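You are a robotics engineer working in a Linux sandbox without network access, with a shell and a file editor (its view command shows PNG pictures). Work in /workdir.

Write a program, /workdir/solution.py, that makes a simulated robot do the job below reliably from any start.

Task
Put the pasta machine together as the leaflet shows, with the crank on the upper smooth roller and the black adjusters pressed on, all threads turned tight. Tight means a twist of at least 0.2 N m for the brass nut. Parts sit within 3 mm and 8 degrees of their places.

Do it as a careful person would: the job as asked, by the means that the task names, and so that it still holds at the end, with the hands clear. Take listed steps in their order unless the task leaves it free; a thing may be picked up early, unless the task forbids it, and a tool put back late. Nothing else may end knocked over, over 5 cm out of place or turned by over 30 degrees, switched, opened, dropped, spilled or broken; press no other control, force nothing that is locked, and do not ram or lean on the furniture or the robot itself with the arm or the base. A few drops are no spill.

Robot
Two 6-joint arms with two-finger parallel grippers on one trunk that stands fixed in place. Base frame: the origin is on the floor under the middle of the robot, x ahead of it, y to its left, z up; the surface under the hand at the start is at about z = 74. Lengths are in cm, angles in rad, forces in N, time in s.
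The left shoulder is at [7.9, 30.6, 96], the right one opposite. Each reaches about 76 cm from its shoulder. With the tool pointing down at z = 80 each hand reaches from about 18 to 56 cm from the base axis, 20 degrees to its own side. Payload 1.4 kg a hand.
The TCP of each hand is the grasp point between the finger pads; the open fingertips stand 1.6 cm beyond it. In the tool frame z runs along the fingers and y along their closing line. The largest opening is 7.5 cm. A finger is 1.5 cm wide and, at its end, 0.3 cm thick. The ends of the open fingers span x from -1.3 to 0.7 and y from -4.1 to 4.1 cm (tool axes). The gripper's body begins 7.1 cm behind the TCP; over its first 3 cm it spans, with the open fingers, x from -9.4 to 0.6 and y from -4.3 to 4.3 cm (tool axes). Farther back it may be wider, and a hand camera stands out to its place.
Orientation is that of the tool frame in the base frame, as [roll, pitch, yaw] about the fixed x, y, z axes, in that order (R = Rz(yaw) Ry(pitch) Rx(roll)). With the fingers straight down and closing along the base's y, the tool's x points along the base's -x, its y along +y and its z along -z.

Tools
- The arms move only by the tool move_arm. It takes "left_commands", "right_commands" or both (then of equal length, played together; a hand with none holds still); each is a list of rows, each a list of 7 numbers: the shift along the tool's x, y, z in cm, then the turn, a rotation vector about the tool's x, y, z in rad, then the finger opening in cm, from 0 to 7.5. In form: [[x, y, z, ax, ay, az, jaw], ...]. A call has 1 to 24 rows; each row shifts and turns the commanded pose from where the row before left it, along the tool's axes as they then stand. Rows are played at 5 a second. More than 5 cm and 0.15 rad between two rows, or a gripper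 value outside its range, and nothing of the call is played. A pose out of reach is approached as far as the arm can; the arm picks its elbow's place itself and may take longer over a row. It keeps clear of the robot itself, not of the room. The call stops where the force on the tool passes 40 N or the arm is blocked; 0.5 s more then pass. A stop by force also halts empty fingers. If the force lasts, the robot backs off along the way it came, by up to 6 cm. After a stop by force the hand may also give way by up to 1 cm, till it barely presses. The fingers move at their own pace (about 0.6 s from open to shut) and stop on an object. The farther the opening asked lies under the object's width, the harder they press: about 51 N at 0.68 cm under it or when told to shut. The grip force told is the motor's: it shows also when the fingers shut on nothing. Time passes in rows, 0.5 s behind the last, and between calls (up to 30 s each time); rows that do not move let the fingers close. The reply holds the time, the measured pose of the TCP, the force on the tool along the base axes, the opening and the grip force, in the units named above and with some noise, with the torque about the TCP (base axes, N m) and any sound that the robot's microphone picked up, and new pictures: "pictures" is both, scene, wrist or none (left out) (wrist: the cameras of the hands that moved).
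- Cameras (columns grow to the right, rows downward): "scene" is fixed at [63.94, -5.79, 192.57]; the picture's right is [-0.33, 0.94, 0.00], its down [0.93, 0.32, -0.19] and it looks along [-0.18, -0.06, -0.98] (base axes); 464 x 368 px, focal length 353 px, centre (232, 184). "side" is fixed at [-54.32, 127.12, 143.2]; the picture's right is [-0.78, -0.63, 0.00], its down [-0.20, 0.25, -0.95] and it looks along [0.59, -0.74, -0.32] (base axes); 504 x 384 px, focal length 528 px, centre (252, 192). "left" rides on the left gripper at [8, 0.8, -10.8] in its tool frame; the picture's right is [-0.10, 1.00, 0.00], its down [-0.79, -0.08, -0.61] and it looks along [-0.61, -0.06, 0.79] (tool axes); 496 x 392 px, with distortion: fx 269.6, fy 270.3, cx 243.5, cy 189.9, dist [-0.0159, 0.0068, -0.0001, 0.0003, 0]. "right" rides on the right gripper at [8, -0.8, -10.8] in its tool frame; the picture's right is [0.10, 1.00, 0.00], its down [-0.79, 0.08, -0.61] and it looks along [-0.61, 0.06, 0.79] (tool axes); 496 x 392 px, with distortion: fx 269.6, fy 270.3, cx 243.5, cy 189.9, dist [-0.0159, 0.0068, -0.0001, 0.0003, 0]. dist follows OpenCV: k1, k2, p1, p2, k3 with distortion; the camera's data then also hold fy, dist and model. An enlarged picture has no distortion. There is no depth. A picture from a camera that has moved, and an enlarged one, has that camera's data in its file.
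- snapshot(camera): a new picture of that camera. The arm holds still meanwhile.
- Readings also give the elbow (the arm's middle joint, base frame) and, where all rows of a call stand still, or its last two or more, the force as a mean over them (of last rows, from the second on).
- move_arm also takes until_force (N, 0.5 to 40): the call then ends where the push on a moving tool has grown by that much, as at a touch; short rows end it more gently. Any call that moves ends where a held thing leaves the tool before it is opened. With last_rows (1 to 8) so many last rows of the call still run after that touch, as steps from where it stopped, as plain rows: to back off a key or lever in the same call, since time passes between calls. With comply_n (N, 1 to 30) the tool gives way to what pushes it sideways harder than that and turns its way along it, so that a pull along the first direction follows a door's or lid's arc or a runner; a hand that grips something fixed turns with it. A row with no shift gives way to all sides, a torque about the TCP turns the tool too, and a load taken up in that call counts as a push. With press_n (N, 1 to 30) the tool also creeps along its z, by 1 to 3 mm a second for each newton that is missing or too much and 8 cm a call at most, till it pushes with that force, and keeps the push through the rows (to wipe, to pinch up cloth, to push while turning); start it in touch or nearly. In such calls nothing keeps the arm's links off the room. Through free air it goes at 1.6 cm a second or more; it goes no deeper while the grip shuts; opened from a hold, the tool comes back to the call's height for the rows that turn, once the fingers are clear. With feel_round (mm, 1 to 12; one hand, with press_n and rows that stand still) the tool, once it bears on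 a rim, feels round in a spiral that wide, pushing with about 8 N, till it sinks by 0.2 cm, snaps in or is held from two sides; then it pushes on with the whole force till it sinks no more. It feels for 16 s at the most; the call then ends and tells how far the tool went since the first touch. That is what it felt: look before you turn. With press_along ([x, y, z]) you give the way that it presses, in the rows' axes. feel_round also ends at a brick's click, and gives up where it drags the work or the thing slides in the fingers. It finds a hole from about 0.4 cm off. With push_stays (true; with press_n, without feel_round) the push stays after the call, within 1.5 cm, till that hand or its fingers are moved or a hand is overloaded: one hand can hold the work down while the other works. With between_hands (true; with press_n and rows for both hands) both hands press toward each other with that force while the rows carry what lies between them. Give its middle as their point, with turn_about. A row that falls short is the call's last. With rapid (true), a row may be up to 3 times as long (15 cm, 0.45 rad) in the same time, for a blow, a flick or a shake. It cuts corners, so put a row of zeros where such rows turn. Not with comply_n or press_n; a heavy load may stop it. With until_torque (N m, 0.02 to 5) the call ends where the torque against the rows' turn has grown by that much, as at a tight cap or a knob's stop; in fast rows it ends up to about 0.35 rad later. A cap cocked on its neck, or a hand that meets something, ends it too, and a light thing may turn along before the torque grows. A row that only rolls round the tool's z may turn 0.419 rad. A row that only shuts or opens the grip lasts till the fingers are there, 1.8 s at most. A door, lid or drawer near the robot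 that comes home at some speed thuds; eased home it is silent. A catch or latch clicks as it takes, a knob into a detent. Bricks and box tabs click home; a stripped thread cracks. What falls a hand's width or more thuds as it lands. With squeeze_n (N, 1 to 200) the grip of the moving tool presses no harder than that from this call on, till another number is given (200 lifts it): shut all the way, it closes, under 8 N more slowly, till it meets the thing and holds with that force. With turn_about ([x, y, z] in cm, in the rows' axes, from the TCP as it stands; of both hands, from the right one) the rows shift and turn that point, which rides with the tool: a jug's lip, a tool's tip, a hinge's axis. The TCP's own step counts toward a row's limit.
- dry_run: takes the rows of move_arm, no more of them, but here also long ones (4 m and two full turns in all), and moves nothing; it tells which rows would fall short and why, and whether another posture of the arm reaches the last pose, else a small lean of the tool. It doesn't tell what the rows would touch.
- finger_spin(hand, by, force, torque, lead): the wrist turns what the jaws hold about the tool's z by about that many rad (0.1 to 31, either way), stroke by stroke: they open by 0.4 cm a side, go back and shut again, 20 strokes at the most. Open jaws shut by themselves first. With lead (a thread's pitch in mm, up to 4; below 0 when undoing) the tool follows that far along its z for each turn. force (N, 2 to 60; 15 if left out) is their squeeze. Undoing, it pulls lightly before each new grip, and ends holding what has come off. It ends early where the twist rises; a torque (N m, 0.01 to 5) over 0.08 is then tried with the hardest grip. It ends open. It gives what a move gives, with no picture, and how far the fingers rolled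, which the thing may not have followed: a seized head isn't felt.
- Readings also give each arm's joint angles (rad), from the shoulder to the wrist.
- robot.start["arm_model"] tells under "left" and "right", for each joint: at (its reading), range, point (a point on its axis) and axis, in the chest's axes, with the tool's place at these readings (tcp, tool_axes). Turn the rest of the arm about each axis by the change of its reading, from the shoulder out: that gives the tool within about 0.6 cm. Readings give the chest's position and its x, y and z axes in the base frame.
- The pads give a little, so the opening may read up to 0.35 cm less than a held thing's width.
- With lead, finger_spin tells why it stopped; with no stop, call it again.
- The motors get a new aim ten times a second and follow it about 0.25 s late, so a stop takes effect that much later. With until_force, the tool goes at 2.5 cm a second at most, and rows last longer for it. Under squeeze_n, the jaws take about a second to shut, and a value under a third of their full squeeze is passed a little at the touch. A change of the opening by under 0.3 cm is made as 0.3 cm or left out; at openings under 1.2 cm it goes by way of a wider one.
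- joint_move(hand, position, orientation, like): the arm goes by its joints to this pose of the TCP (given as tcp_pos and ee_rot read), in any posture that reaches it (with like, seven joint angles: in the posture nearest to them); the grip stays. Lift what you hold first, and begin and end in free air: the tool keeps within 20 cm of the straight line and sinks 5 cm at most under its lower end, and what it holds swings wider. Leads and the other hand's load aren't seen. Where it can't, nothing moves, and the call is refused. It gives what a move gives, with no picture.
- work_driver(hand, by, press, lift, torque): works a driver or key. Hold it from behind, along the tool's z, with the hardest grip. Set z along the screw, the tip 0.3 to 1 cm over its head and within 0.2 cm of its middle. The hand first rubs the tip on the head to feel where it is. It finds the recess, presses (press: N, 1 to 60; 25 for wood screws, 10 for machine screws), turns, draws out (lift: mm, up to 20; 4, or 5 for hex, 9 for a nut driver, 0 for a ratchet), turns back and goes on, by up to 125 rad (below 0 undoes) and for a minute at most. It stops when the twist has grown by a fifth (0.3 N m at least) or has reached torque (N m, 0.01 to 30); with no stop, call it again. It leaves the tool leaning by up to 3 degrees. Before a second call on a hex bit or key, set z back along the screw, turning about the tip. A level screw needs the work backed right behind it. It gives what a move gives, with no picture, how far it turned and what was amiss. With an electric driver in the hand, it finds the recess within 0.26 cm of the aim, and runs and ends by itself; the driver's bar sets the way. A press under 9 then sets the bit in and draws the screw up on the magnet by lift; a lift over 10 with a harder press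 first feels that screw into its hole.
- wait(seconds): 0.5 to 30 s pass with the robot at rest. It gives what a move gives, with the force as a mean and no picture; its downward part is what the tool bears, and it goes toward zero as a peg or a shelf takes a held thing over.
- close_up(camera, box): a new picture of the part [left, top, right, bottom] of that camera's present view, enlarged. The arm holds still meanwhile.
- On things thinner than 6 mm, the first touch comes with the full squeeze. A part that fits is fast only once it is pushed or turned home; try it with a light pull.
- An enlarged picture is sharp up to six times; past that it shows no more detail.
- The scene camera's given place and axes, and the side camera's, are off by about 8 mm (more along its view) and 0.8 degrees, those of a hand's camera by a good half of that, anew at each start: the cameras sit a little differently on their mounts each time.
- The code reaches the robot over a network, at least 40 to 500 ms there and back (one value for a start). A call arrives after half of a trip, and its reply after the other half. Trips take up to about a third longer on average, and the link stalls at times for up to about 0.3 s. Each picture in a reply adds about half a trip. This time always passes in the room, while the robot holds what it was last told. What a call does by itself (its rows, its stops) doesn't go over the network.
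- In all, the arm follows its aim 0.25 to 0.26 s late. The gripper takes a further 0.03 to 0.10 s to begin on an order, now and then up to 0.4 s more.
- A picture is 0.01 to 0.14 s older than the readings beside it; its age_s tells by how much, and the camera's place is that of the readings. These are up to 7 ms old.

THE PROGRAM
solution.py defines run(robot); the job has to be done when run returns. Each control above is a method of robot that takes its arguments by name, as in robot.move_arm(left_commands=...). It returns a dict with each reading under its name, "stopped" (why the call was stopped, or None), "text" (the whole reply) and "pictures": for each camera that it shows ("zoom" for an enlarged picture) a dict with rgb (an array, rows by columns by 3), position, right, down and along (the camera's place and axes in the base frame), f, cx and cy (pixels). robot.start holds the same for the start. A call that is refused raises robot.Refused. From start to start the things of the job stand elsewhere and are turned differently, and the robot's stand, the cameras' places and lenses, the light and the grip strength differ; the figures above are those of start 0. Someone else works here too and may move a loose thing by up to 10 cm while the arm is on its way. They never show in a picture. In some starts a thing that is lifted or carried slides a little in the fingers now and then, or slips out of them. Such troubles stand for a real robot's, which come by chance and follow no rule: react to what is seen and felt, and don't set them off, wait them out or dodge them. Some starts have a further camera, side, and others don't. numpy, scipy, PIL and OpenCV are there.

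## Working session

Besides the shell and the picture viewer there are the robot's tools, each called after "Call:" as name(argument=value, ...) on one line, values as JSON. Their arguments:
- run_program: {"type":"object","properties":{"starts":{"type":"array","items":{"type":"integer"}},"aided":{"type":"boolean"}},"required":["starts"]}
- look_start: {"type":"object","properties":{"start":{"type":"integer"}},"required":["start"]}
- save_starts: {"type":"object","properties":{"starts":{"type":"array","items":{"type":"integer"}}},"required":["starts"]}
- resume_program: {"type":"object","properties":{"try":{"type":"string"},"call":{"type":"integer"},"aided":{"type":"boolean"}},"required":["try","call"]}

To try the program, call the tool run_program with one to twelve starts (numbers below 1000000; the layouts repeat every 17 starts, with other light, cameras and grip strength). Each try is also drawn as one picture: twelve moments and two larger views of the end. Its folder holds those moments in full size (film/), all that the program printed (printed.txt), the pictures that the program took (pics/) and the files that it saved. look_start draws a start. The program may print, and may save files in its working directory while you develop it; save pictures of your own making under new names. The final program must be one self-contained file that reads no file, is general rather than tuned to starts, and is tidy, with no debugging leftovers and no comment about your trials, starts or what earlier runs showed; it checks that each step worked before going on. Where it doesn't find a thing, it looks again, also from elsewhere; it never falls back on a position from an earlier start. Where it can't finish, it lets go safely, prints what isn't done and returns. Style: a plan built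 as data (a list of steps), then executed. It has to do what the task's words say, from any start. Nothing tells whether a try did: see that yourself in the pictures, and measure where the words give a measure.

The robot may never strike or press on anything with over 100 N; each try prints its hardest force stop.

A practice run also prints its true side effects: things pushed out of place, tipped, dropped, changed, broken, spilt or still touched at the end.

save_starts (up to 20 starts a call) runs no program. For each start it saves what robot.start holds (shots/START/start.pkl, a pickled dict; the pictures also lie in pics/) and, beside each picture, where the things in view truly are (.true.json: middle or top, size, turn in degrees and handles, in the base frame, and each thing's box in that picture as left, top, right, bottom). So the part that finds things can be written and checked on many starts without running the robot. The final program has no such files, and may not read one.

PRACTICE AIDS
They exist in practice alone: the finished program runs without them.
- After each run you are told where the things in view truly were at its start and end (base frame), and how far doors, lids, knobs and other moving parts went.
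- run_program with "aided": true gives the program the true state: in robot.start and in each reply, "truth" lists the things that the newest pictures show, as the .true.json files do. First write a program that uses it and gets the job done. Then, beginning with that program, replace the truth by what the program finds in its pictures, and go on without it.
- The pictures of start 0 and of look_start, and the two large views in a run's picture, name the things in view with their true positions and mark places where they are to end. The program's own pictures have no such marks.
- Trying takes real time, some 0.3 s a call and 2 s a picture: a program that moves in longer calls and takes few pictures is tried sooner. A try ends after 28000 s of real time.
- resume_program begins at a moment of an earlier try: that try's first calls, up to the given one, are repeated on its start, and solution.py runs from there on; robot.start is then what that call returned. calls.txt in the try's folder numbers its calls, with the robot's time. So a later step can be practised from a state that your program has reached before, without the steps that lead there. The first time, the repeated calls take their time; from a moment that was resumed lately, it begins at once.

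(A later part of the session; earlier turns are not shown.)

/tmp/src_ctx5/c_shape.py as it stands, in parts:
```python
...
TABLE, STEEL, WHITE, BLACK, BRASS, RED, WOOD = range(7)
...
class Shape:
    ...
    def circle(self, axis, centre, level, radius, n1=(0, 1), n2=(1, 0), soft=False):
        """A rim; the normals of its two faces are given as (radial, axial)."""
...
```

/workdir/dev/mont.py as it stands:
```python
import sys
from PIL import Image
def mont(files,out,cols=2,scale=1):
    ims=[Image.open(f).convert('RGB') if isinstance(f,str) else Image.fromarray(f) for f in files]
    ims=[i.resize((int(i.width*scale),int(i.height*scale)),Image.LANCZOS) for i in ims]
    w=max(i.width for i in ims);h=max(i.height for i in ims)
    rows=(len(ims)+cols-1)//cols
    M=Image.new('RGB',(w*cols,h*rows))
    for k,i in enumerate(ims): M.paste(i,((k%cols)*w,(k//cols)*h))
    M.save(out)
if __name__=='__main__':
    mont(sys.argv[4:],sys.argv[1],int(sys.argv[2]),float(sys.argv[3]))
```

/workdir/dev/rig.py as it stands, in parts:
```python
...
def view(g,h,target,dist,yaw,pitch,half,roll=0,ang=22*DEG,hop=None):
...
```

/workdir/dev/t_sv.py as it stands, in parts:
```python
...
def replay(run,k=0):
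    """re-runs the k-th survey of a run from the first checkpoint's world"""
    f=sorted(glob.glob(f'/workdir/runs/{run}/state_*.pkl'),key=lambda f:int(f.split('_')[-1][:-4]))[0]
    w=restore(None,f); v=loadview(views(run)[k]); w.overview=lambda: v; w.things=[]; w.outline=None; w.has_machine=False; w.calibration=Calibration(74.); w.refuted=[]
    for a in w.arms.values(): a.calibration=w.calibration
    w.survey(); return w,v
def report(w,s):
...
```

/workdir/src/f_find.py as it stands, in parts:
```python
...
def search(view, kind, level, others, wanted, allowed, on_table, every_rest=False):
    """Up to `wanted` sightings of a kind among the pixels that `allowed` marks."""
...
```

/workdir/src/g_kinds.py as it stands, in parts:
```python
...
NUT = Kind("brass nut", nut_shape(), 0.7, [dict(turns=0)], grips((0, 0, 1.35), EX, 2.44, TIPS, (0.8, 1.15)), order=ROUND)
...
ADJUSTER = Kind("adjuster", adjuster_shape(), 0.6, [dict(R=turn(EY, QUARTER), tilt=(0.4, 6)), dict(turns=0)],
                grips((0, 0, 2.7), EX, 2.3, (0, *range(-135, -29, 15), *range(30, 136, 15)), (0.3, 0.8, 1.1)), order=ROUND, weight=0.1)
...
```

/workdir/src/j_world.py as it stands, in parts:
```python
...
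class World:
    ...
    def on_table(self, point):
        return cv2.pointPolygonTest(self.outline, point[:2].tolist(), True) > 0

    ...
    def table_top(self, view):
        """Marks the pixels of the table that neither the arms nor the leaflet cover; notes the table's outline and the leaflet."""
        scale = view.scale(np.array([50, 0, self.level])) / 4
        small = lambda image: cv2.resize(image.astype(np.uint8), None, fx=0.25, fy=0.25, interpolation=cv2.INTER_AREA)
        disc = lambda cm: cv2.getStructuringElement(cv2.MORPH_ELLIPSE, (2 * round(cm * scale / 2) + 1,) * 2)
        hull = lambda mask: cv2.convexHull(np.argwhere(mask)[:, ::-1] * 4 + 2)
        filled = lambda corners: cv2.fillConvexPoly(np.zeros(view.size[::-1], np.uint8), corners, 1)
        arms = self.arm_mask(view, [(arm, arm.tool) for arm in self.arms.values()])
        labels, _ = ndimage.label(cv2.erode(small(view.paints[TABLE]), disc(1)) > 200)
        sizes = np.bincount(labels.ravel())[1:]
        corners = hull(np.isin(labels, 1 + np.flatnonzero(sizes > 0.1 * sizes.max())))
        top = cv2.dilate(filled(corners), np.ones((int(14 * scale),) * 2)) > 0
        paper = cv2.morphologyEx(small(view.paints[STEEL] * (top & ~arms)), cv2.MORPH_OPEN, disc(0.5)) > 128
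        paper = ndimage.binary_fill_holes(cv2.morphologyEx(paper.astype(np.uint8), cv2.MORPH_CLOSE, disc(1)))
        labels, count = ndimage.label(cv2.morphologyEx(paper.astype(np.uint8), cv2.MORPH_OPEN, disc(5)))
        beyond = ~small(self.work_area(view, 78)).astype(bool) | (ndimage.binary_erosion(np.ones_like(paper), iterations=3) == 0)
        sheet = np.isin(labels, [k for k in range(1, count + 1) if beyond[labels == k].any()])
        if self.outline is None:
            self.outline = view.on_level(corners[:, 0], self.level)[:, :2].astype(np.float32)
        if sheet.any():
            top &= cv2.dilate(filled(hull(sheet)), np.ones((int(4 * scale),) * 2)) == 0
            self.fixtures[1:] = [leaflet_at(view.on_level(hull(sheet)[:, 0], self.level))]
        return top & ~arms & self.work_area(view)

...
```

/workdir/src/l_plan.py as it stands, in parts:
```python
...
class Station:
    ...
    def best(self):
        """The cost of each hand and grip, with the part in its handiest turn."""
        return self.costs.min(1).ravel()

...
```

```bash
cd /workdir; cat src/f_find.py; cat dev/t_sv.py
```

```text
# ---------------------------------------------------------------- finding things by paint and edges

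def stitch(whole, tiles):
    """One large picture from enlarged tiles, each brought to the brightness of the whole."""
    zoom = tiles[0]["f"] / whole["f"]
    size = tuple(int(n * zoom) for n in whole["rgb"].shape[1::-1])
    cx, cy = whole["cx"] * zoom, whole["cy"] * zoom
    grow = np.array([[zoom, 0, (zoom - 1) / 2], [0, zoom, (zoom - 1) / 2]])
    coarse = cv2.warpAffine(whole["rgb"], grow, size, flags=cv2.INTER_CUBIC)
    out = coarse.copy()
    for tile in tiles:
        place = np.array([[1, 0, cx - tile["cx"]], [0, 1, cy - tile["cy"]]])
        under = cv2.warpAffine(coarse, place, tile["rgb"].shape[1::-1], flags=cv2.WARP_INVERSE_MAP)
        gain = np.median((under[::4, ::4] + 1.0) / (tile["rgb"][::4, ::4] + 1.0), axis=(0, 1))
        cv2.warpAffine(np.clip(tile["rgb"] * gain, 0, 255).astype(np.uint8), place, size, out, cv2.INTER_LINEAR, cv2.BORDER_TRANSPARENT)
    return dict(tiles[0], rgb=out, cx=cx, cy=cy)


def add_paints(view, level, white=0.5):
    """Gives the view one map for each paint, judged against the colour that the table has near each pixel."""
    shrink = max(2.0, view.size[0] / 200)
    small = np.log(cv2.resize(view.rgb, None, fx=1 / shrink, fy=1 / shrink, interpolation=cv2.INTER_AREA).astype(np.float32) + 4)
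    hue = small[..., ::2] - small[..., 1:2]
    green = hue[(hue.max(2) < -0.03) & (hue.sum(2) < -0.18) & (small[..., 1] > 3.2)]
    typical = np.median(green, 0) if len(green) > 50 else np.array([-0.2, -0.16])
    weight = cv2.erode((np.linalg.norm(hue - typical, axis=2) < 0.11).astype(np.float32), np.ones((3, 3)))
    sigma = min(40.0, 4.5 * view.scale(view.on_level(view.size / 2, level)) / shrink)
    for _ in range(2):
        overall = (small * weight[..., None]).sum((0, 1)) / max(weight.sum(), 1)
        field = cv2.GaussianBlur((small - overall) * weight[..., None], (0, 0), sigma)
        field = overall + field / (cv2.GaussianBlur(weight, (0, 0), sigma)[..., None] + 1e-3)
        rest = small - field
        weight = ((np.linalg.norm(rest[..., ::2] - rest[..., 1:2], axis=2) < 0.1) & (np.abs(rest[..., 1]) < 0.3)).astype(np.float32)
    r, g, b = (np.log(cv2.GaussianBlur(view.rgb[..., k].astype(np.float32), (0, 0), 1.0) + 4)
               - cv2.resize(np.ascontiguousarray(field[..., k], np.float32), tuple(view.size)) for k in range(3))
    light, red, blue = (r + g + b) / 3, r - g, b - g
    rise = lambda x, low, high: np.clip((x - low) / (high - low), 0, 1)
    near = lambda x, y, radius: rise(np.hypot(red - x, blue - y), 1.5 * radius, 0.7 * radius)
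    neutral, glare = near(0.2, 0.16, 0.13), rise(view.rgb.min(2).astype(np.float32), 235, 250)
    view.paints = np.zeros((7, *light.shape), np.uint8)
    view.paints[TABLE] = 255 * near(0, 0, 0.1)
    view.paints[STEEL] = 255 * np.maximum(neutral * rise(light, -0.25, 0.15), glare)
    view.paints[WHITE] = 255 * np.maximum(neutral * rise(light, white - 0.15, white + 0.15), glare)
    view.paints[BLACK] = 255 * near(0.2, 0.18, 0.16) * rise(light, 0.05, -0.3)
    brass = rise(red, 0.1, 0.2) * rise(red, 0.7, 0.55) * rise(blue, -0.05, -0.2)
    dazzling = rise(view.rgb[..., 1].astype(np.float32), 215, 235) * rise(cv2.blur(brass, (2 * round(sigma * shrink / 4) + 1,) * 2), 0.03, 0.07)
    view.paints[BRASS] = 255 * np.maximum(brass, dazzling)
    view.paints[RED] = 255 * rise(red, 0.55, 0.72)
    view.paints[WOOD] = 255 * near(0.42, 0.04, 0.14)
    return view


def paint_match(view, shape, T, shifts=((0, 0),), blockers=None):
    """Share of the shape's spots that show their paint, for each pixel shift."""
    points, paints = apply(T, shape.spots), shape.paints
    weights = 1 / np.sqrt(np.bincount(paints)[paints])
    whole = weights.sum()
    if blockers is not None:
        shown = ~blockers.hidden(view.T[:3, 3], points) & view.inside(view.project(points), 0)
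        points, paints, weights = points[shown], paints[shown], weights[shown]
    x, y = np.moveaxis(np.clip(np.round(view.project(points)[:, None] + shifts), 0, view.size - 1).astype(int), 2, 0)
    return weights @ view.paints[paints[:, None], y, x] / 255 / max(weights.sum(), 0.5 * whole)


class Sighting:
    """A pose at which a picture seems to show a thing of some kind."""

    def __init__(self, kind, T, cov, score):
        self.kind, self.T, self.cov, self.score = kind, T, cov, score
        self.centre = apply(T, kind.shape.centre)


def reversed_pose(T, centre):
    return nudge(T, np.array([0, 0, 0, 0, 0, math.pi]), centre)


def locate(view, shape, T, cov, centre, others, widely=True):
    """The best fit of one shape among others that may hide it, given a prior round T."""
    hiding, bodies = [Body(s, P, matched=False) for s, P in others], []
    for start in [T] + (scatter(view, shape, T, cov, centre, others) if widely else []):
        body = Body(shape, Unknown(T, cov, centre))
        body.where.T = start
        fit([(view, None)], [body] + hiding, (9, 6, 4, 3, 2) if start is T else (5, 4, 3, 2))
        bodies.append(body)
    return max(bodies, key=lambda body: body.support - 0.003 * body.where.strain)


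def judge(view, kind, T, cov, others, widely=False):
    """Fits one thing into a view, starting at T, and rates how well edges and paint agree."""
    shape = kind.shape
    middle = apply(T, shape.centre)
    part = view.crop(middle, 1.4 * shape.radius + 1.5 + 1.5 * widely, max(14.0 + 12 * widely, 90 / shape.radius))
    near = [(s, P) for s, P in others if np.linalg.norm(apply(P, s.centre) - middle) < s.radius + shape.radius + 12]
    body = locate(part, shape, T, cov, middle, near, widely)
    paint = paint_match(part, shape, body.T, blockers=Solids(near))[0]
    shown = body.seen / max(1, len(part.visible(shape, body.T, Solids([(shape, body.T)]))))
    score = body.support * min(1.0, 0.2 + paint) * min(1.0, 0.5 + shown) - 0.002 * body.where.strain
    return Sighting(kind, body.T, body.where.cov, score)


def sweep(view, kind, rests, middle, level, reach):
    """The likeliest poses round a point over all headings and ways of resting, best first."""
    shape = kind.shape
    part = view.crop(middle, shape.radius * 1.2 + reach, max(3.0, min(12.0, 40 / shape.radius)))
    scale, found = part.scale(middle), []
    blur = 3 if shape.radius * scale > 30 else 2
    for number, rest in rests:
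        count = max(1, round(rest.turns * min(10.0, shape.radius * scale / (1.4 * blur))))
        for yaw in np.arange(count) * rest.turns / count:
            T = turn(EZ, yaw) @ rest.T
            centre = apply(T, shape.centre) + (0, 0, level)
            T = moved(T, part.on_level(part.project(middle), centre[2]) - centre + (0, 0, level))
            edges = shape.contour(apply(inv(T), part.T[:3, 3]))
            edges = edges[np.linspace(0, len(edges) - 1, 90).astype(int)]
            shifts, score = part.slide(*part.normals(apply(T, edges[:, :3]), edges[:, 3:] @ T[:3, :3].T), int(reach * scale) + blur, blur)
            score = score * (0.2 + paint_match(part, shape, T, shifts))
            k = score.argmax()
            step = part.on_level(part.project(middle) + shifts[k], centre[2]) - part.on_level(part.project(middle), centre[2])
            found.append((score[k], number, yaw, moved(T, step)))
    found.sort(key=lambda item: -item[0])
    kept = []
    for item in found:
        if all(item[1] != other[1] or abs(wrap(item[2] - other[2])) > 0.4 for other in kept) and item[0] > 0.75 * found[0][0]:
            kept.append(item)
    return [(score, number, T) for score, number, _, T in kept]


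def erase(view, placed):
    """Takes the paints of known things out of a view, so that nothing else is made of them."""
    for shape, T in placed:
        covered = cv2.dilate(view.mask([(shape, T)]).astype(np.uint8), np.ones((3, 3))) > 0
        for paint in {*shape.paints, *([WHITE] if STEEL in shape.paints else [])}:
            view.paints[paint][covered] = 0


def search(view, kind, level, others, wanted, allowed, on_table, every_rest=False):
    """Up to `wanted` sightings of a kind among the pixels that `allowed` marks."""
    shape = kind.shape
    shrink = max(1.0, view.scale(view.on_level(view.size / 2, level)) / 5)
    small = lambda image: cv2.resize(image, None, fx=1 / shrink, fy=1 / shrink, interpolation=cv2.INTER_AREA)
    grown = lambda mask: cv2.dilate(small(mask.astype(np.uint8) * 255), np.ones((3, 3))) > 0
    paint = small(view.paints[shape.paints[0]]) / 255 * small(allowed.astype(np.uint8))
    paint[grown(view.mask((s, T) for s, T in others if s.paints[0] != WOOD))] = 0
    rests = list(enumerate(kind.rests if every_rest else kind.rests[:1]))
    found = []
    for _ in range(2 * wanted + 8):
        density = cv2.GaussianBlur(paint, (0, 0), 4 * kind.girth)
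        y, x = np.unravel_index(density.argmax(), density.shape)
        if density[y, x] < 0.22 or sum(s.score > 0.7 for s in found) >= wanted:
            break
        middle = view.on_level((np.array([x, y]) + 0.5) * shrink, level + apply(kind.rests[0].T, shape.centre)[2])
        around = others + [(shape, s.T) for s in found if s.score > 0.6]
        guesses = [g for g in sweep(view, kind, rests, middle, level, max(1.2, 0.85 * shape.radius))[:2 + len(rests)] if g[0] > 0.3]
        tries = [judge(view, kind, T, kind.rests[n].spread(T, 1.5), around) for _, n, T in guesses]
        best = max(tries, key=lambda s: s.score, default=None)
        if best is not None and kind.rests[0].turns > 4:
            back = reversed_pose(best.T, best.centre)
            best = max(best, judge(view, kind, back, kind.rests[0].spread(back, 1.0), around), key=lambda s: s.score)
        cv2.circle(paint, (int(x), int(y)), round(5 * max(1.5, 0.4 * shape.radius)), 0, -1)
        if best is not None and best.score > 0.4 and on_table(best.centre):
            found.append(best)
            if best.score > 0.6:
                paint[grown(view.mask([(shape, best.T)]))] = 0
    kept = []
    for sighting in sorted(found, key=lambda s: -s.score):
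        taken = Solids([(s, T) for s, T in others if s.paints[0] != WOOD] + [(shape, s.T) for s in kept])
        if np.mean(taken.distance(apply(sighting.T, shape.spots)) < 0) < 0.3:
            kept.append(sighting)
    return kept[:wanted]
from lib import *
cv2.setNumThreads(1)
LOG=[]
def trace(*a): LOG.append(a)
def replay(run,k=0):
    """re-runs the k-th survey of a run from the first checkpoint's world"""
    f=sorted(glob.glob(f'/workdir/runs/{run}/state_*.pkl'),key=lambda f:int(f.split('_')[-1][:-4]))[0]
    w=restore(None,f); v=loadview(views(run)[k]); w.overview=lambda: v; w.things=[]; w.outline=None; w.has_machine=False; w.calibration=Calibration(74.); w.refuted=[]
    for a in w.arms.values(): a.calibration=w.calibration
    w.survey(); return w,v
def report(w,s):
    tr=truth(s); line='%d'%s
    for k,n in KIT.items():
        f=w.loose(k); line+=' |'+k.name.split()[-1][:3]+(' MISS' if len(f)<n else '')
        for x in f:
            c=[t for t in tr if k.name in t['name']]; line+=' %02d'%(100*x.score)
            if c and k is not NUT:
                t=min(c,key=lambda t:np.linalg.norm(t['centre']-x.centre)); e=np.linalg.norm(t['centre']-x.centre); a=wrap((heading(x.T)-t['yaw']*DEG)*2*math.pi/k.rests[0].turns)*k.rests[0].turns/2/math.pi/DEG
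                if (e>2.5 or abs(a)>6): line+='(%.1f,%.0f)'%(e,a)
    return line
if len(sys.argv)>1:
    for r in sys.argv[1:]:
        t0=time.time(); w,v=replay(r); print(report(w,int(r.split('start')[1])),'%.0fs'%(time.time()-t0))
```

```bash
cd /workdir; cat dev/lib.py dev/trace.py dev/lg.sh; cat src/g_kinds.py
```

```text
import glob,pickle,json,sys,os
for _f in sorted(glob.glob('/workdir/src/*.py')):
    exec(compile(open(_f).read(),_f,'exec'),globals())
np.set_printoptions(precision=3,suppress=True,linewidth=170)
from mont import mont
from PIL import Image
def start(s): return pickle.load(open(f'/workdir/shots/{s}/start.pkl','rb'))
def truth(s):
    T={}
    for f in glob.glob(f'/workdir/shots/{s%17}/pics/*.true.json'):
        for t in json.load(open(f))['things']: T[(t['name'],tuple(t['centre']))]=t
    return [T[k] for k in sorted(T)]
def loadpic(f):
    d=json.load(open(f[:-4]+'.json')); d['rgb']=np.array(Image.open(f).convert('RGB')); return d
def overlay(v,bodies,scale=2,crop=None,gain=1.0):
    im=cv2.resize(np.clip(v.rgb*float(gain),0,255).astype(np.uint8),None,fx=scale,fy=scale,interpolation=cv2.INTER_CUBIC)
    bl=Solids((b.shape,b.T) for b in bodies)
    for b in bodies:
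        if not b.matched: continue
        e=v.visible(b.shape,b.T,bl,most=3000)
        for p in (v.project(apply(b.T,e[:,:3]))+.5)*scale-.5:
            cv2.circle(im,(int(p[0]*8),int(p[1]*8)),8,(0,255,255),-1,cv2.LINE_AA,3)
    return im
def rectify(v,T,xr,yr,ppc=40,gain=1.0,grid=1):
    """plane z=0 of T; x to the right, y up"""
    xs=np.arange(xr[0],xr[1],1/ppc); ys=np.arange(yr[1],yr[0],-1/ppc)
    P=np.stack([*np.meshgrid(xs,ys),np.zeros((len(ys),len(xs)))],-1)
    im=cv2.remap(np.clip(v.rgb*float(gain),0,255).astype(np.uint8),v.project(apply(T,P)).astype(np.float32),None,cv2.INTER_CUBIC)
    o=im.copy()
    for x in np.arange(math.ceil(xr[0]),xr[1],grid):
        u=int(round((x-xr[0])*ppc)); cv2.line(o,(u,0),(u,im.shape[0]),(0,255,255),1); cv2.putText(im,'%g'%x,(u+2,12),0,.4,(255,255,0))
    for y in np.arange(math.ceil(yr[0]),yr[1],grid):
        u=int(round((yr[1]-y)*ppc)); cv2.line(o,(0,u),(im.shape[1],u),(0,255,255),1); cv2.putText(im,'%g'%y,(2,u-2),0,.4,(255,255,0))
    return cv2.addWeighted(im,.75,o,.25,0)
def save(im,f='/tmp/a.png'): Image.fromarray(im).save(f)
import inspect
from scipy.spatial import cKDTree
pz=lambda x,y,z,a: pose((x,y,z),rot(EZ*a*DEG))
def coarse(v,bodies,reach=130,blur=5,rolls=(-4,-2,0,2,4),depths=(-1.5,0,1.5),top=5,sd=(1,3)):
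    T0=v.T; c=[]; bl=Solids((b.shape,b.T) for b in bodies)
    for ro in rolls:
        for dz in depths:
            v.T=T0@pose((0,0,dz),rot(EZ*ro*DEG)); P=[];N=[]
            for b in bodies:
                e=v.visible(b.shape,b.T,bl,150); p,n=v.normals(apply(b.T,e[:,:3]),e[:,3:]@b.T[:3,:3].T); P.append(p);N.append(n)
            sh,sc=v.slide(np.vstack(P),np.vstack(N),reach,blur); k=sc.argmax(); m=np.vstack(P).mean(0)
            a,b_=unit(v.rays(m)),unit(v.rays(m+sh[k])); c.append((sc[k],nudge(v.T,np.r_[0,0,0,np.cross(b_,a)])))
    best=None
    for s,T in sorted(c,key=lambda x:-x[0])[:top]:
        v.T=T; cam=Unknown(T0,spread(*sd)); cam.T=T; fit([(v,cam)],bodies,(12,8,6,4,3,3,2)); su=np.mean([b.support for b in bodies])
        if best is None or su>best[0]: best=(su,cam)
    v.T=best[1].T; return best
def dimfit(make,items,free=None,fixed=(),iters=8,sd=0.3,init={},**kw):
    """items: (view,cam,T)"""
    th={k:p.default for k,p in inspect.signature(make).parameters.items() if isinstance(p.default,float)}; th.update(init)
    free=[k for k in (free or th) if k not in fixed]; th0=dict(th)
    for it in range(iters):
        S=make(**th,**kw); SS=[make(**{**th,k:th[k]+1e-4},**kw) for k in free]; n=len(free); N=n+6*len(items)
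        H=np.zeros((N,N)); g=np.zeros(N); H[:n,:n]=np.eye(n)/sd**2; g[:n]=-np.array([th[k]-th0[k] for k in free])/sd**2
        reach=[10,8,8,6,5,4,3,3,3,3,3,3][it]
        for i,(v,cam,T) in enumerate(items):
            b=Body(S,T); e=v.visible(S,T,Solids([(S,T)]),2000); eye=apply(inv(T),v.T[:3,3])
            r,c,J=edge_rows(v,cam,b,e,reach,[cam]); px,nr=v.normals(apply(T,e[:,:3]),e[:,3:]@T[:3,:3].T)
            A=np.zeros((len(e),N)); A[:,n+6*i:n+6*i+6]=J
            for j,S2 in enumerate(SS):
                c2=S2.contour(eye); d,ix=cKDTree(c2).query(e); A[:,j]=((v.project(apply(T,c2[ix,:3]))-px)*nr).sum(1)/1e-4*(d<1e-3)
            w=c/(1+(r/(reach*.5))**2)**2/4; H+=A.T@(A*w[:,None]); g+=A.T@(w*r); s=slice(n+6*i,n+6*i+6); H[s,s]+=cam.info; g[s]-=cam.info@cam.offset
        st=np.linalg.solve(H,g); cov=np.linalg.inv(H)
        for j,k in enumerate(free): th[k]+=st[j]
        for i,(v,cam,T) in enumerate(items): cam.T=nudge(cam.T,st[n+6*i:n+6*i+6],cam.pivot); v.T=cam.T
    print(make.__name__,', '.join('%s=%.2f(%.0f)'%(k,th[k],100*cov[j,j]**.5) for j,k in enumerate(free)))
    return make(**th,**kw)
def true_pose(t):
    """part origin pose from a truth entry (tilt ignored)"""
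    T=pz(*t['centre'],t['yaw']); n=t['name']
    if 'base' in n: return T@shift(1.8,0,-6.6)
    if 'roller' in n: return T@shift(-.55)
    return T@shift(0,0,-t['size'][2]/2)
def trace(*a): print(*a)
def record(*a): pass
def recs(d,kind=None):
    out=[]
    with open(d+'/rec.pkl','rb') as f:
        while True:
            try: out.append(pickle.load(f))
            except Exception: break
    return [r[1:] for r in out if r[0]==kind] if kind else out
def restore(robot,f):
    class U(pickle.Unpickler):
        def persistent_load(s,n): return robot if n=='ROBOT' else eval(n)
    return U(open(f,'rb')).load()
def checkpoint(*a): pass
def sview(s,paints=True):
    pic,tl=pickle.load(open(glob.glob(f'/workdir/runs/01[12]_start{s}/tiles.pkl')[0],'rb'))
    v=View(stitch(pic,[z for _,z in tl]),pickle.load(open(f'/workdir/dev/data/cam{s}.pkl','rb')))
    return add_paints(v,74) if paints else v
def snap(*a): pass
def record_view(*a): pass
def loadsnap(f):
    d=pickle.load(open(f,'rb')); v=View.__new__(View); v.rgb=cv2.imdecode(d['rgb'],1); v.f,v.c,v.size,v.T=d['f'],d['c'],d['size'],d['T']; v.stated=v.T; v.maps={}; v.paints=None
    def sh(n):
        if isinstance(n,str): return eval(n)
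        s=Shape(); s.solid_list=n; return s.finish()
    return v,[Body(sh(n),T,matched=m) for n,T,m in d['bodies']]
def loadview(f,level=74):
    d=pickle.load(open(f,'rb')); v=View.__new__(View); v.__dict__.update(d); v.rgb=cv2.imdecode(d['rgb'],1); return add_paints(v,level)
def views(run): return sorted(glob.glob(f'/workdir/runs/{run}/view_*.pkl'),key=lambda f:int(f.split('_')[-1][:-4]))
import pickle, sys, os, traceback
np.set_printoptions(precision=2,suppress=True,linewidth=200)
cv2.setNumThreads(1)
_LOG=open('log.txt','w',buffering=1); _REC=open('rec.pkl','wb'); _T0=time.time(); _N=[0,0,0.0]
def trace(*a): print('c%d p%d t%.0f'%tuple(_N),*a,file=_LOG)
def record(*a): pickle.dump(a,_REC); _REC.flush()
class Counted:
    def __init__(s,r): s.r=r; s.start=r.start; s.Refused=r.Refused
    def __getattr__(s,n):
        def call(**k):
            _N[0]+=1; out=getattr(s.r,n)(**k); _N[1]+=bool(out.get('pictures')); _N[2]=out.get('time',_N[2])
            odd=[l for l in out.get('text','').split('\n') if l and not l.startswith(('time','left_','right_','chest','stops so','left joints','right joints','picture','zoom','camera'))]
            if odd and n!='close_up' and n!='snapshot': trace('TEXT',odd,repr(out.get('heard')))
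            return out
        return call
def _names():
    d={id(v):k for k,v in globals().items() if isinstance(v,(type,Kind,Shape)) and getattr(v,'__module__',__name__)==__name__}
    d.update({id(v.shape):k+'.shape' for k,v in globals().items() if isinstance(v,Kind)}); d.update({id(s):'SEATS[%d]'%k for k,s in enumerate(SEATS)}); return d
def checkpoint(world,tag):
    if isinstance(tag,list): world._done=tag; tag=len(tag)
    names=_names()
    class P(pickle.Pickler):
        def persistent_id(s,o): return 'ROBOT' if o is world.robot else names.get(id(o))
        def reducer_override(s,o):
            return (getattr,(type(o),'__new__')) if False else NotImplemented
    with open('state_%d.pkl'%_N[0],'wb') as f: P(f,protocol=1).dump(world)
    trace('CHECKPOINT',tag,'real %.0f cpu %.0f'%(time.time()-_T0,time.process_time()))
def restore(robot,f):
    class U(pickle.Unpickler):
        def persistent_load(s,n): return robot if n=='ROBOT' else eval(n)
    return U(open(f,'rb')).load()
_run=run
def main(robot): _run(robot)
def resume(robot,f):
    world=restore(robot,f); plan=make_plan(); carry_out(world,plan,{plan[k] for k in world._done})
def run(robot):
    try: main(Counted(robot))
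    except Exception: trace(traceback.format_exc()); print('CRASH')
    import resource; trace('END real %.0f cpu %.0f rss %d'%(time.time()-_T0,time.process_time(),resource.getrusage(0).ru_maxrss/1024))
def snap(tag,view,bodies):
    os.makedirs('ov',exist_ok=True); im=view.rgb[:,:,::-1].copy(); bl=Solids((b.shape,b.T) for b in bodies)
    for b in bodies:
        if b.matched:
            e=view.visible(b.shape,b.T,bl,250)
            for p in view.project(apply(b.T,e[:,:3])): cv2.circle(im,(int(p[0]*8),int(p[1]*8)),5,(255,255,0),-1,cv2.LINE_AA,3)
    cv2.imwrite('ov/%04d_%s.jpg'%(_N[0],tag.replace(' ','_')),im)
    names=_names()
    pickle.dump(dict(rgb=cv2.imencode('.jpg',view.rgb,[cv2.IMWRITE_JPEG_QUALITY,96,cv2.IMWRITE_JPEG_SAMPLING_FACTOR,cv2.IMWRITE_JPEG_SAMPLING_FACTOR_444])[1],f=view.f,c=view.c,size=view.size,T=view.T,
        bodies=[(names.get(id(b.shape)) or b.shape.solid_list,b.T,b.matched) for b in bodies]),open('ov/%04d_%s.pkl'%(_N[0],tag.replace(' ','_')),'wb'))
def record_view(v):
    w=copy.copy(v); w.maps={}; w.paints=None; d=dict(w.__dict__); d['rgb']=cv2.imencode('.jpg',v.rgb,[cv2.IMWRITE_JPEG_QUALITY,97,cv2.IMWRITE_JPEG_SAMPLING_FACTOR,cv2.IMWRITE_JPEG_SAMPLING_FACTOR_444])[1]
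    pickle.dump(d,open('view_%d.pkl'%_N[0],'wb'))
#!/bin/bash
# lg.sh dir from to [grep -v pattern]
awk -v a=$2 -v b=$3 '{n=substr($1,2)+0; if ($1 !~ /^c[0-9]/ || (n>=a && n<=b)) print}' /workdir/runs/$1/log.txt | grep -Ev "${4:- survey |CHECKPOINT}" | sed -E 's/ p[0-9]+ t[0-9]+//; s/np.float64//g; s/  +/ /g; s/\[ /[/g; s/ \]/]/g; s/(^|[^0-9])0\.([0-9])/\1.\2/g' | cut -c1-200
# ---------------------------------------------------------------- kinds of things: how they rest and how they are gripped

class Rest:
    """One way of lying on the table, and how far a thing may depart from it when it lies on a rack."""

    def __init__(self, shape, R=np.eye(4), turns=2 * math.pi, lift=0.0, slack=0.08, tilt=(0.4, 0.4), fee=0.0):
        self.down = shift(z=-apply(R, shape.corners)[:, 2].min()) @ R
        self.T, self.turns, self.slack, self.tilt, self.fee = moved(self.down, (0, 0, lift)), turns, slack, tilt, fee

    def spread(self, T, sideways, yaw=10.0):
        return spread((sideways, sideways, self.slack), (*self.tilt, yaw), T @ inv(self.T))


class Grip:
    """A tool pose in a part's frame. A poor grip serves only to bring the part to a handier place."""

    def __init__(self, T, width, cost, poor, settled):
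        self.T, self.width, self.cost, self.poor, self.settled = T, width, cost, poor, settled
        self.slack = 0.8 if poor else 1.3


def grips(point, closing, width, pitches, backs, approach=-EZ, cost=0.0, poor=False, skews=(0,)):
    """Grips that close on a point: tipped about the closing line, held back along the fingers, skewed about the approach."""
    found = []
    for across, pitch, back, askew in itertools.product((closing, -closing), pitches, backs, skews):
        square = pose(point, np.array([np.cross(across, approach), across, approach]).T)
        reach = turn(EY, -pitch * DEG) @ shift(z=-back)
        price = cost + 3 * poor + 2 * (back - backs[0]) + abs(askew) / 10
        found.append(Grip(square @ turn(EZ, askew * DEG) @ reach, width, price, poor, square @ reach))
    return found


class Kind:
    def __init__(self, name, shape, girth, rests, grips=(), axis=EZ, order=1, weight=0.2, sure=0.65):
        self.name, self.shape, self.girth, self.grips, self.weight, self.sure = name, shape, girth, grips, weight, sure
        self.rests = [Rest(shape, **rest) for rest in rests]
        self.twins = np.array([turn(axis, k * 2 * math.pi / order) for k in range(order)])

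    def rest_of(self, T):
        return max(self.rests, key=lambda rest: (rest.T @ self.twins)[:, 2, :3].dot(T[2, :3]).max())

    def twin_nearest(self, T, reference):
        """Of the poses in which the thing looks the same, the one most like the reference."""
        poses = T @ self.twins
        return poses[np.einsum("nij,ij->n", poses[:, :3, :3], reference[:3, :3]).argmax()]


HALF, QUARTER, ROUND = math.pi, math.pi / 2, 72
TIPS = (-56, -50, -42, -33, -22, -11, 0, 11, 22, 33, 42, 50, 56)

ROD = 8.3
BASE = Kind("base", base_shape(), 3.0, [{}], [g for x in (-ROD, ROD) for a in range(0, 180, 15)
                                             for g in grips((x, 0, 5.8), rot(EZ * a * DEG) @ EX, 2.0, (42, 50), (0.3,))])
FRAME = Kind("side frame", frame_shape(), 1.0,
             [dict(turns=HALF, lift=0.7, slack=0.3, tilt=(0.7, 1.5), fee=20.0)],
             grips((0, 0, 7.8), EX, 1.4, TIPS, (0.0, 0.8)), order=2, weight=3.0)
RIBBED, SMOOTH = (Kind(name + " roller", roller_shape(name == "ribbed"), 1.0, [dict(lift=0.8, slack=0.7, tilt=(0.1, 2))],
                       grips((0, 0, 0), EY, 2.6, TIPS[2:-2], (0.4, 0.8))
                       + [g for x in (-6, -3, 0, 3, 6) for g in grips((x, 0, 0), EY, 2.6, (-42, -20, 0, 20, 42), (0.7, 1.3), cost=abs(x) / 2, poor=True)],
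                       EX, ROUND, weight=3.0, sure=0.55) for name in ("ribbed", "smooth"))
BLOCK = Kind("slide block", block_shape(), 0.6, [dict(turns=HALF)],
             grips((0, 0, 1.6), EX, 2.4, TIPS, (0.8, 1.15))
             + grips((0, 0, 1.6), EX, 2.4, (50, 56, 60), (1.3,), poor=True, skews=(-25, -12, 0, 12, 25))
             + grips((0, 0, 1.6), EY, 1.9, (0, 22, 42, 50, 56, 60), (1.0, 1.3), poor=True, skews=(-25, -12, 0, 12, 25)), order=2, weight=0.05)
BAR = Kind("top bar", bar_shape(), 0.6, [dict(lift=0.6, slack=0.7, tilt=(8, 3))],
           grips((0, 0, 0.7), EX, 1.6, TIPS, (0.9, 1.2)) + grips((0, -2, 0.7), EX, 1.6, TIPS, (0.9, 1.2), cost=1)
           + grips((0, 1.6, 0.7), EX, 1.6, TIPS, (0.9, 1.2), cost=1)
           + [g for a in range(-45, 46, 15) for g in grips((0, 3.5, 1.8), rot(EZ * a * DEG) @ EY, 0.6, TIPS, (1.2,), cost=abs(a) / 20, poor=True)],
           weight=1.0)
NUT = Kind("brass nut", nut_shape(), 0.7, [dict(turns=0)], grips((0, 0, 1.35), EX, 2.44, TIPS, (0.8, 1.15)), order=ROUND)
GUARD = Kind("gear guard", guard_shape(), 1.2, [{}],
             grips((-0.85, 0, 10.0), EX, 0.94, TIPS, (0.9, 1.2)) + grips((-0.85, 0, 10.0), EY, 5.0, TIPS, (0.9, 1.2), cost=0.5), weight=1.0)
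ADJUSTER = Kind("adjuster", adjuster_shape(), 0.6, [dict(R=turn(EY, QUARTER), tilt=(0.4, 6)), dict(turns=0)],
                grips((0, 0, 2.7), EX, 2.3, (0, *range(-135, -29, 15), *range(30, 136, 15)), (0.3, 0.8, 1.1)), order=ROUND, weight=0.1)
CRANK = Kind("crank", crank_shape(), 0.7, [dict(R=turn(EX, side * QUARTER)) for side in (1, -1)],
             [g for side in (1, -1) for g in grips((5.6, 0, -5.5), EZ, 2.0, TIPS[2:-2], (0.8, 1.0), approach=-side * EY)], weight=0.8, sure=0.6)
ROLLER_RACK = Kind("roller rack", roller_rack_shape(), 2.5, [dict(turns=HALF)])
FRAME_RACK = Kind("frame rack", frame_rack_shape(), 1.0, [dict(turns=HALF)])
BAR_RACK = Kind("bar rack", bar_rack_shape(), 0.5, [dict(turns=HALF)])
KIT = {GUARD: 1, FRAME: 2, RIBBED: 2, SMOOTH: 2, BAR: 2, CRANK: 1, BLOCK: 4, NUT: 2, ADJUSTER: 2, ROLLER_RACK: 1, FRAME_RACK: 1, BAR_RACK: 1}
```

```bash
cd /workdir/dev; cat > /tmp/dbg.py <<'EOF'
import sys; sys.argv=sys.argv[:1]
exec(open('t_sv.py').read())
_search=search
import re
src=inspect.getsource(search) if False else None
s=open('/workdir/src/f_find.py').read()
s=s[s.index('def search('):].replace("        cv2.circle(paint,","        if kind in (NUT,ADJUSTER): print(kind.name,every_rest,middle.round(1),'dens %.2f'%density[y,x],[round(g[0],2) for g in guesses],best and round(best.score,2),on_table(middle))\n        cv2.circle(paint,")
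exec(s)
for r in ('038_start36','038_start39'):
    w,v=replay(r); print(report(w,int(r.split('start')[1]))); print(w.outline.round().tolist())
EOF
python3 /tmp/dbg.py | grep -v "^survey\|^sight"
```

```text
Traceback (most recent call last):
  File "/tmp/dbg.py", line 2, in <module>
    exec(open('t_sv.py').read())
    ~~~~^^^^^^^^^^^^^^^^^^^^^^^^
  File "<string>", line 1, in <module>
ModuleNotFoundError: No module named 'lib'
```

```bash
cd /workdir/dev; PYTHONPATH=. python3 /tmp/dbg.py | grep -v "^survey\|^sight"
```

```text
Traceback (most recent call last):
  File "/tmp/dbg.py", line 2, in <module>
    exec(open('t_sv.py').read())
    ~~~~^^^^^^^^^^^^^^^^^^^^^^^^
  File "<string>", line 1, in <module>
  File "/workdir/dev/lib.py", line 3, in <module>
    exec(compile(open(_f).read(),_f,'exec'),globals())
    ~~~~^^^^^^^^^^^^^^^^^^^^^^^^^^^^^^^^^^^^^^^^^^^^^^
  File "/workdir/src/a_geom.py", line 7, in <module>
    import cv2
ModuleNotFoundError: No module named 'cv2'
```

```bash
cd /workdir/dev; python3 - < /tmp/dbg.py | grep -v "^survey\|^sight"
```

```text
36 |gua 84 |fra 87 87 |rol 71 70 |rol 81 64 |bar 93 88 |cra 72 |blo 80 79 78 71 |nut MISS 78 |adj MISS 77 |rac 77 |rac 58 |rac 94
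[[70.0, -59.0], [24.0, -60.0], [24.0, -60.0], [23.0, -58.0], [23.0, -55.0], [22.0, 51.0], [22.0, 57.0], [22.0, 60.0], [22.0, 61.0], [23.0, 62.0], [23.0, 62.0], [25.0, 62.0], [30.0, 62.0], [44.0, 62.0], [80.0, 63.0], [83.0, 63.0], [85.0, 63.0], [93.0, 49.0], [93.0, -47.0], [93.0, -50.0]]
39 |gua 88 |fra 88 87 |rol 61 53 |rol 73 70 |bar 83 80 |cra 70 |blo 82 81 80 78 |nut MISS 94 |adj 79 77 |rac 78 |rac 61 |rac 80
[[30.0, -64.0], [30.0, -60.0], [30.0, -53.0], [30.0, -39.0], [29.0, 22.0], [29.0, 41.0], [29.0, 54.0], [29.0, 57.0], [29.0, 57.0], [29.0, 58.0], [30.0, 58.0], [33.0, 58.0], [72.0, 58.0], [78.0, 58.0], [82.0, 58.0], [100.0, 48.0], [100.0, 47.0], [100.0, -39.0], [79.0, -64.0], [52.0, -64.0], [30.0, -64.0]]
```

```bash
cd /workdir/dev; sed -i 's/^exec(s)/import lib; exec(s,lib.__dict__)/' /tmp/dbg.py; python3 - < /tmp/dbg.py | grep -v "^survey\|^sight\|^\[\["
```

```text
brass nut False [ 45.  -16.8  75. ] dens 0.95 [np.float64(0.81)] 0.79 True
brass nut False [20.4  9.5 75. ] dens 0.92 [] None False
brass nut False [20.4  4.3 75. ] dens 0.92 [] None False
brass nut False [ 20.7 -25.   75. ] dens 0.91 [] None False
brass nut False [ 20.6 -21.7  75. ] dens 0.91 [] None False
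brass nut False [20.2 16.5 75. ] dens 0.91 [] None False
brass nut False [20.1 23.9 75. ] dens 0.91 [] None False
brass nut False [ 20.6 -18.3  75. ] dens 0.91 [] None False
brass nut False [ 20.8 -38.7  75. ] dens 0.91 [] None False
brass nut False [20.4 -1.9 75. ] dens 0.90 [] None False
brass nut False [ 20.7 -28.3  75. ] dens 0.90 [] None False
brass nut False [20.2 20.1 75. ] dens 0.90 [] None False
brass nut False [ 20.8 -31.6  75. ] dens 0.90 [] None False
brass nut False [20.4  1.2 75. ] dens 0.90 [] None False
adjuster False [ 32.  -60.6  75.2] dens 0.94 [] None False
adjuster False [ 35.  -60.5  75.2] dens 0.93 [] None False
adjuster False [ 53.2 -60.5  75.2] dens 0.91 [] None False
adjuster False [ 29.3 -60.6  75.2] dens 0.91 [] None False
adjuster False [ 50.4 -60.7  75.2] dens 0.88 [] None False
adjuster False [ 22.8 -60.7  75.2] dens 0.87 [] None False
adjuster False [ 26.6 -41.5  75.2] dens 0.86 [np.float64(0.49)] 0.77 True
adjuster False [ 60.  -60.7  75.2] dens 0.86 [] None False
adjuster False [ 40.  -60.6  75.2] dens 0.86 [] None False
adjuster False [ 43.2 -60.7  75.2] dens 0.85 [] None False
adjuster False [ 37.4 -60.7  75.2] dens 0.84 [] None False
adjuster False [ 64.5 -60.5  75.2] dens 0.84 [] None False
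adjuster False [ 26.2 -60.8  75.2] dens 0.83 [] None False
adjuster False [ 21.1 -58.   75.2] dens 0.83 [] None False
adjuster True [ 32.  -60.6  75.2] dens 0.94 [] None False
adjuster True [ 35.  -60.5  75.2] dens 0.93 [] None False
adjuster True [ 53.2 -60.5  75.2] dens 0.91 [] None False
adjuster True [ 29.3 -60.6  75.2] dens 0.91 [] None False
adjuster True [ 50.4 -60.7  75.2] dens 0.88 [] None False
adjuster True [ 22.8 -60.7  75.2] dens 0.87 [] None False
adjuster True [ 26.6 -41.5  75.2] dens 0.86 [np.float64(0.49), np.float64(0.37)] 0.77 True
adjuster True [ 60.  -60.7  75.2] dens 0.86 [] None False
adjuster True [ 40.  -60.6  75.2] dens 0.86 [] None False
adjuster True [ 43.2 -60.7  75.2] dens 0.85 [] None False
adjuster True [ 37.4 -60.7  75.2] dens 0.84 [] None False
adjuster True [ 64.5 -60.5  75.2] dens 0.84 [] None False
adjuster True [ 26.2 -60.8  75.2] dens 0.83 [] None False
adjuster True [ 21.1 -58.   75.2] dens 0.83 [] None False
36 |gua 84 |fra 87 87 |rol 71 70 |rol 81 64 |bar 93 88 |cra 72 |blo 80 79 78 71 |nut MISS 78 |adj MISS 77 |rac 77 |rac 58 |rac 94
brass nut False [ 32.9 -41.   75. ] dens 0.93 [np.float64(0.75)] 0.94 True
brass nut False [ 27.  -25.3  75. ] dens 0.93 [] None False
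brass nut False [ 27.  -19.8  75. ] dens 0.92 [] None False
brass nut False [26.7 31.8 75. ] dens 0.92 [] None False
brass nut False [ 27.  -13.4  75. ] dens 0.92 [] None False
brass nut False [26.7 27.5 75. ] dens 0.92 [] None False
brass nut False [ 26.9 -16.3  75. ] dens 0.91 [] None False
brass nut False [26.9 -2.2 75. ] dens 0.91 [] None False
brass nut False [ 27.  -10.3  75. ] dens 0.90 [] None False
brass nut False [26.6 51.8 75. ] dens 0.89 [] None False
brass nut False [ 27.  -28.2  75. ] dens 0.88 [] None False
brass nut False [27.  -5.9 75. ] dens 0.88 [] None False
brass nut False [ 27.1 -22.6  75. ] dens 0.85 [] None False
brass nut False [26.6 49.4 75. ] dens 0.83 [] None False
adjuster False [ 27.1 -40.   75.2] dens 0.97 [np.float64(0.31)] 0.34 False
adjuster False [ 60.2 -49.   75.2] dens 0.95 [np.float64(0.52), np.float64(0.4)] 0.8 True
adjuster False [ 27.3 -53.9  75.2] dens 0.94 [] None False
adjuster False [ 27.2 -42.9  75.2] dens 0.89 [] None False
adjuster False [ 27.5 -56.8  75.2] dens 0.88 [] None False
adjuster False [ 40.8 -51.5  75.2] dens 0.88 [np.float64(0.45), np.float64(0.34)] 0.78 True
adjuster False [ 27.3 -50.8  75.2] dens 0.86 [] None False
adjuster False [ 27.  -47.   75.2] dens 0.86 [] None False
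adjuster False [77.6 57.6 75.2] dens 0.85 [np.float64(0.36), np.float64(0.34), np.float64(0.33)] 0.09 True
adjuster False [ 27.  -37.4  75.2] dens 0.81 [np.float64(0.32)] 0.5 False
adjuster False [43.  17.5 75.2] dens 0.81 [] None True
adjuster False [70.5 57.3 75.2] dens 0.75 [] None True
adjuster False [31.5 57.  75.2] dens 0.73 [] None True
adjuster False [74.8 57.3 75.2] dens 0.73 [] None True
39 |gua 88 |fra 88 87 |rol 61 53 |rol 73 70 |bar 83 80 |cra 70 |blo 82 81 80 78 |nut MISS 94 |adj 79 77 |rac 78 |rac 61 |rac 80
```

```bash
cd /workdir; python3 - <<'EOF'
import re
f='src/j_world.py'; s=open(f).read()
s=s.replace("""        corners = hull(np.isin(labels, 1 + np.flatnonzero(sizes > 0.1 * sizes.max())))
        top = cv2.dilate(filled(corners), np.ones((int(14 * scale),) * 2)) > 0
        paper = cv2.morphologyEx(small(view.paints[STEEL] * (top & ~arms)), cv2.MORPH_OPEN, disc(0.5)) > 128
""","""        corners = hull(np.isin(labels, 1 + np.flatnonzero(sizes > 0.01 * sizes.max())))
        top, around = (cv2.dilate(filled(corners), np.ones((int(cm * 8 * scale),) * 2)) > 0 for cm in (0.4, 1.75))
        paper = cv2.morphologyEx(small(view.paints[STEEL] * (around & ~arms)), cv2.MORPH_OPEN, disc(0.5)) > 128
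""")
open(f,'w').write(s)
f='src/f_find.py'; s=open(f).read()
s=s.replace("for _ in range(2 * wanted + 8):","for _ in range(2 * wanted + 14):")
open(f,'w').write(s)
EOF
cd dev; cat > /tmp/dbg.py <<'EOF'
import sys; runs=sys.argv[1:]; sys.argv=sys.argv[:1]
exec(open('t_sv.py').read())
import lib; lib.trace=lambda *a: None
for r in runs:
    t0=time.time(); w,v=replay(r); o=w.outline; print(report(w,int(r.split('start')[1])), o.min(0).round(), o.max(0).round(), '%.0fs'%(time.time()-t0))
EOF
cp /tmp/dbg.py t_dbg.py; (python3 t_dbg.py 038_start3{6,7,8} & python3 t_dbg.py 038_start{39,40,41}; wait)
```

```text
39 |gua 88 |fra 88 87 |rol 56 53 |rol 73 70 |bar 83 80 |cra 70 |blo 82 81 80 78 |nut 94 86 |adj 79 77 |rac 78 |rac 61 |rac 80 [ 29. -64.] [100.  58.] 8s
40 |gua 86 |fra 82 79 |rol 72 71 |rol 89 74 |bar 94 90 |cra 77 |blo 82 79 78 76 |nut 81 78 |adj 82 72 |rac 60 |rac 79 |rac 92 [ 26. -54.] [94. 69.] 6s
41 |gua 64 |fra 89 81 |rol 83 70 |rol 73 73 |bar 89 74 |cra 87 |blo 87 86 85 84 |nut 96 85 |adj 74 70 |rac 74 |rac 77 |rac 87 [ 27. -64.] [96. 56.] 6s
36 |gua 84 |fra 87 87 |rol 71 70 |rol 81 64 |bar 93 88 |cra 72 |blo 80 79 78 71 |nut 90 78 |adj 77 71 |rac 77 |rac 58 |rac 94 [ 22. -60.] [93. 63.] 7s
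37 |gua 66 |fra 85 80 |rol 70 62 |rol 82 56 |bar 87 86 |cra 75 |blo 72 72 65 60 |nut 86 79 |adj 84 75 |rac 77 |rac 51 |rac 71 [ 31. -55.] [100.  65.] 9s
38 |gua 78 |fra 88 83 |rol 60 58 |rol 88 71 |bar 87 87 |cra 76 |blo 85 78 77 74 |nut 88 87 |adj 74 59 |rac 87 |rac 77 |rac 83 [ 22. -53.] [92. 68.] 6s
```

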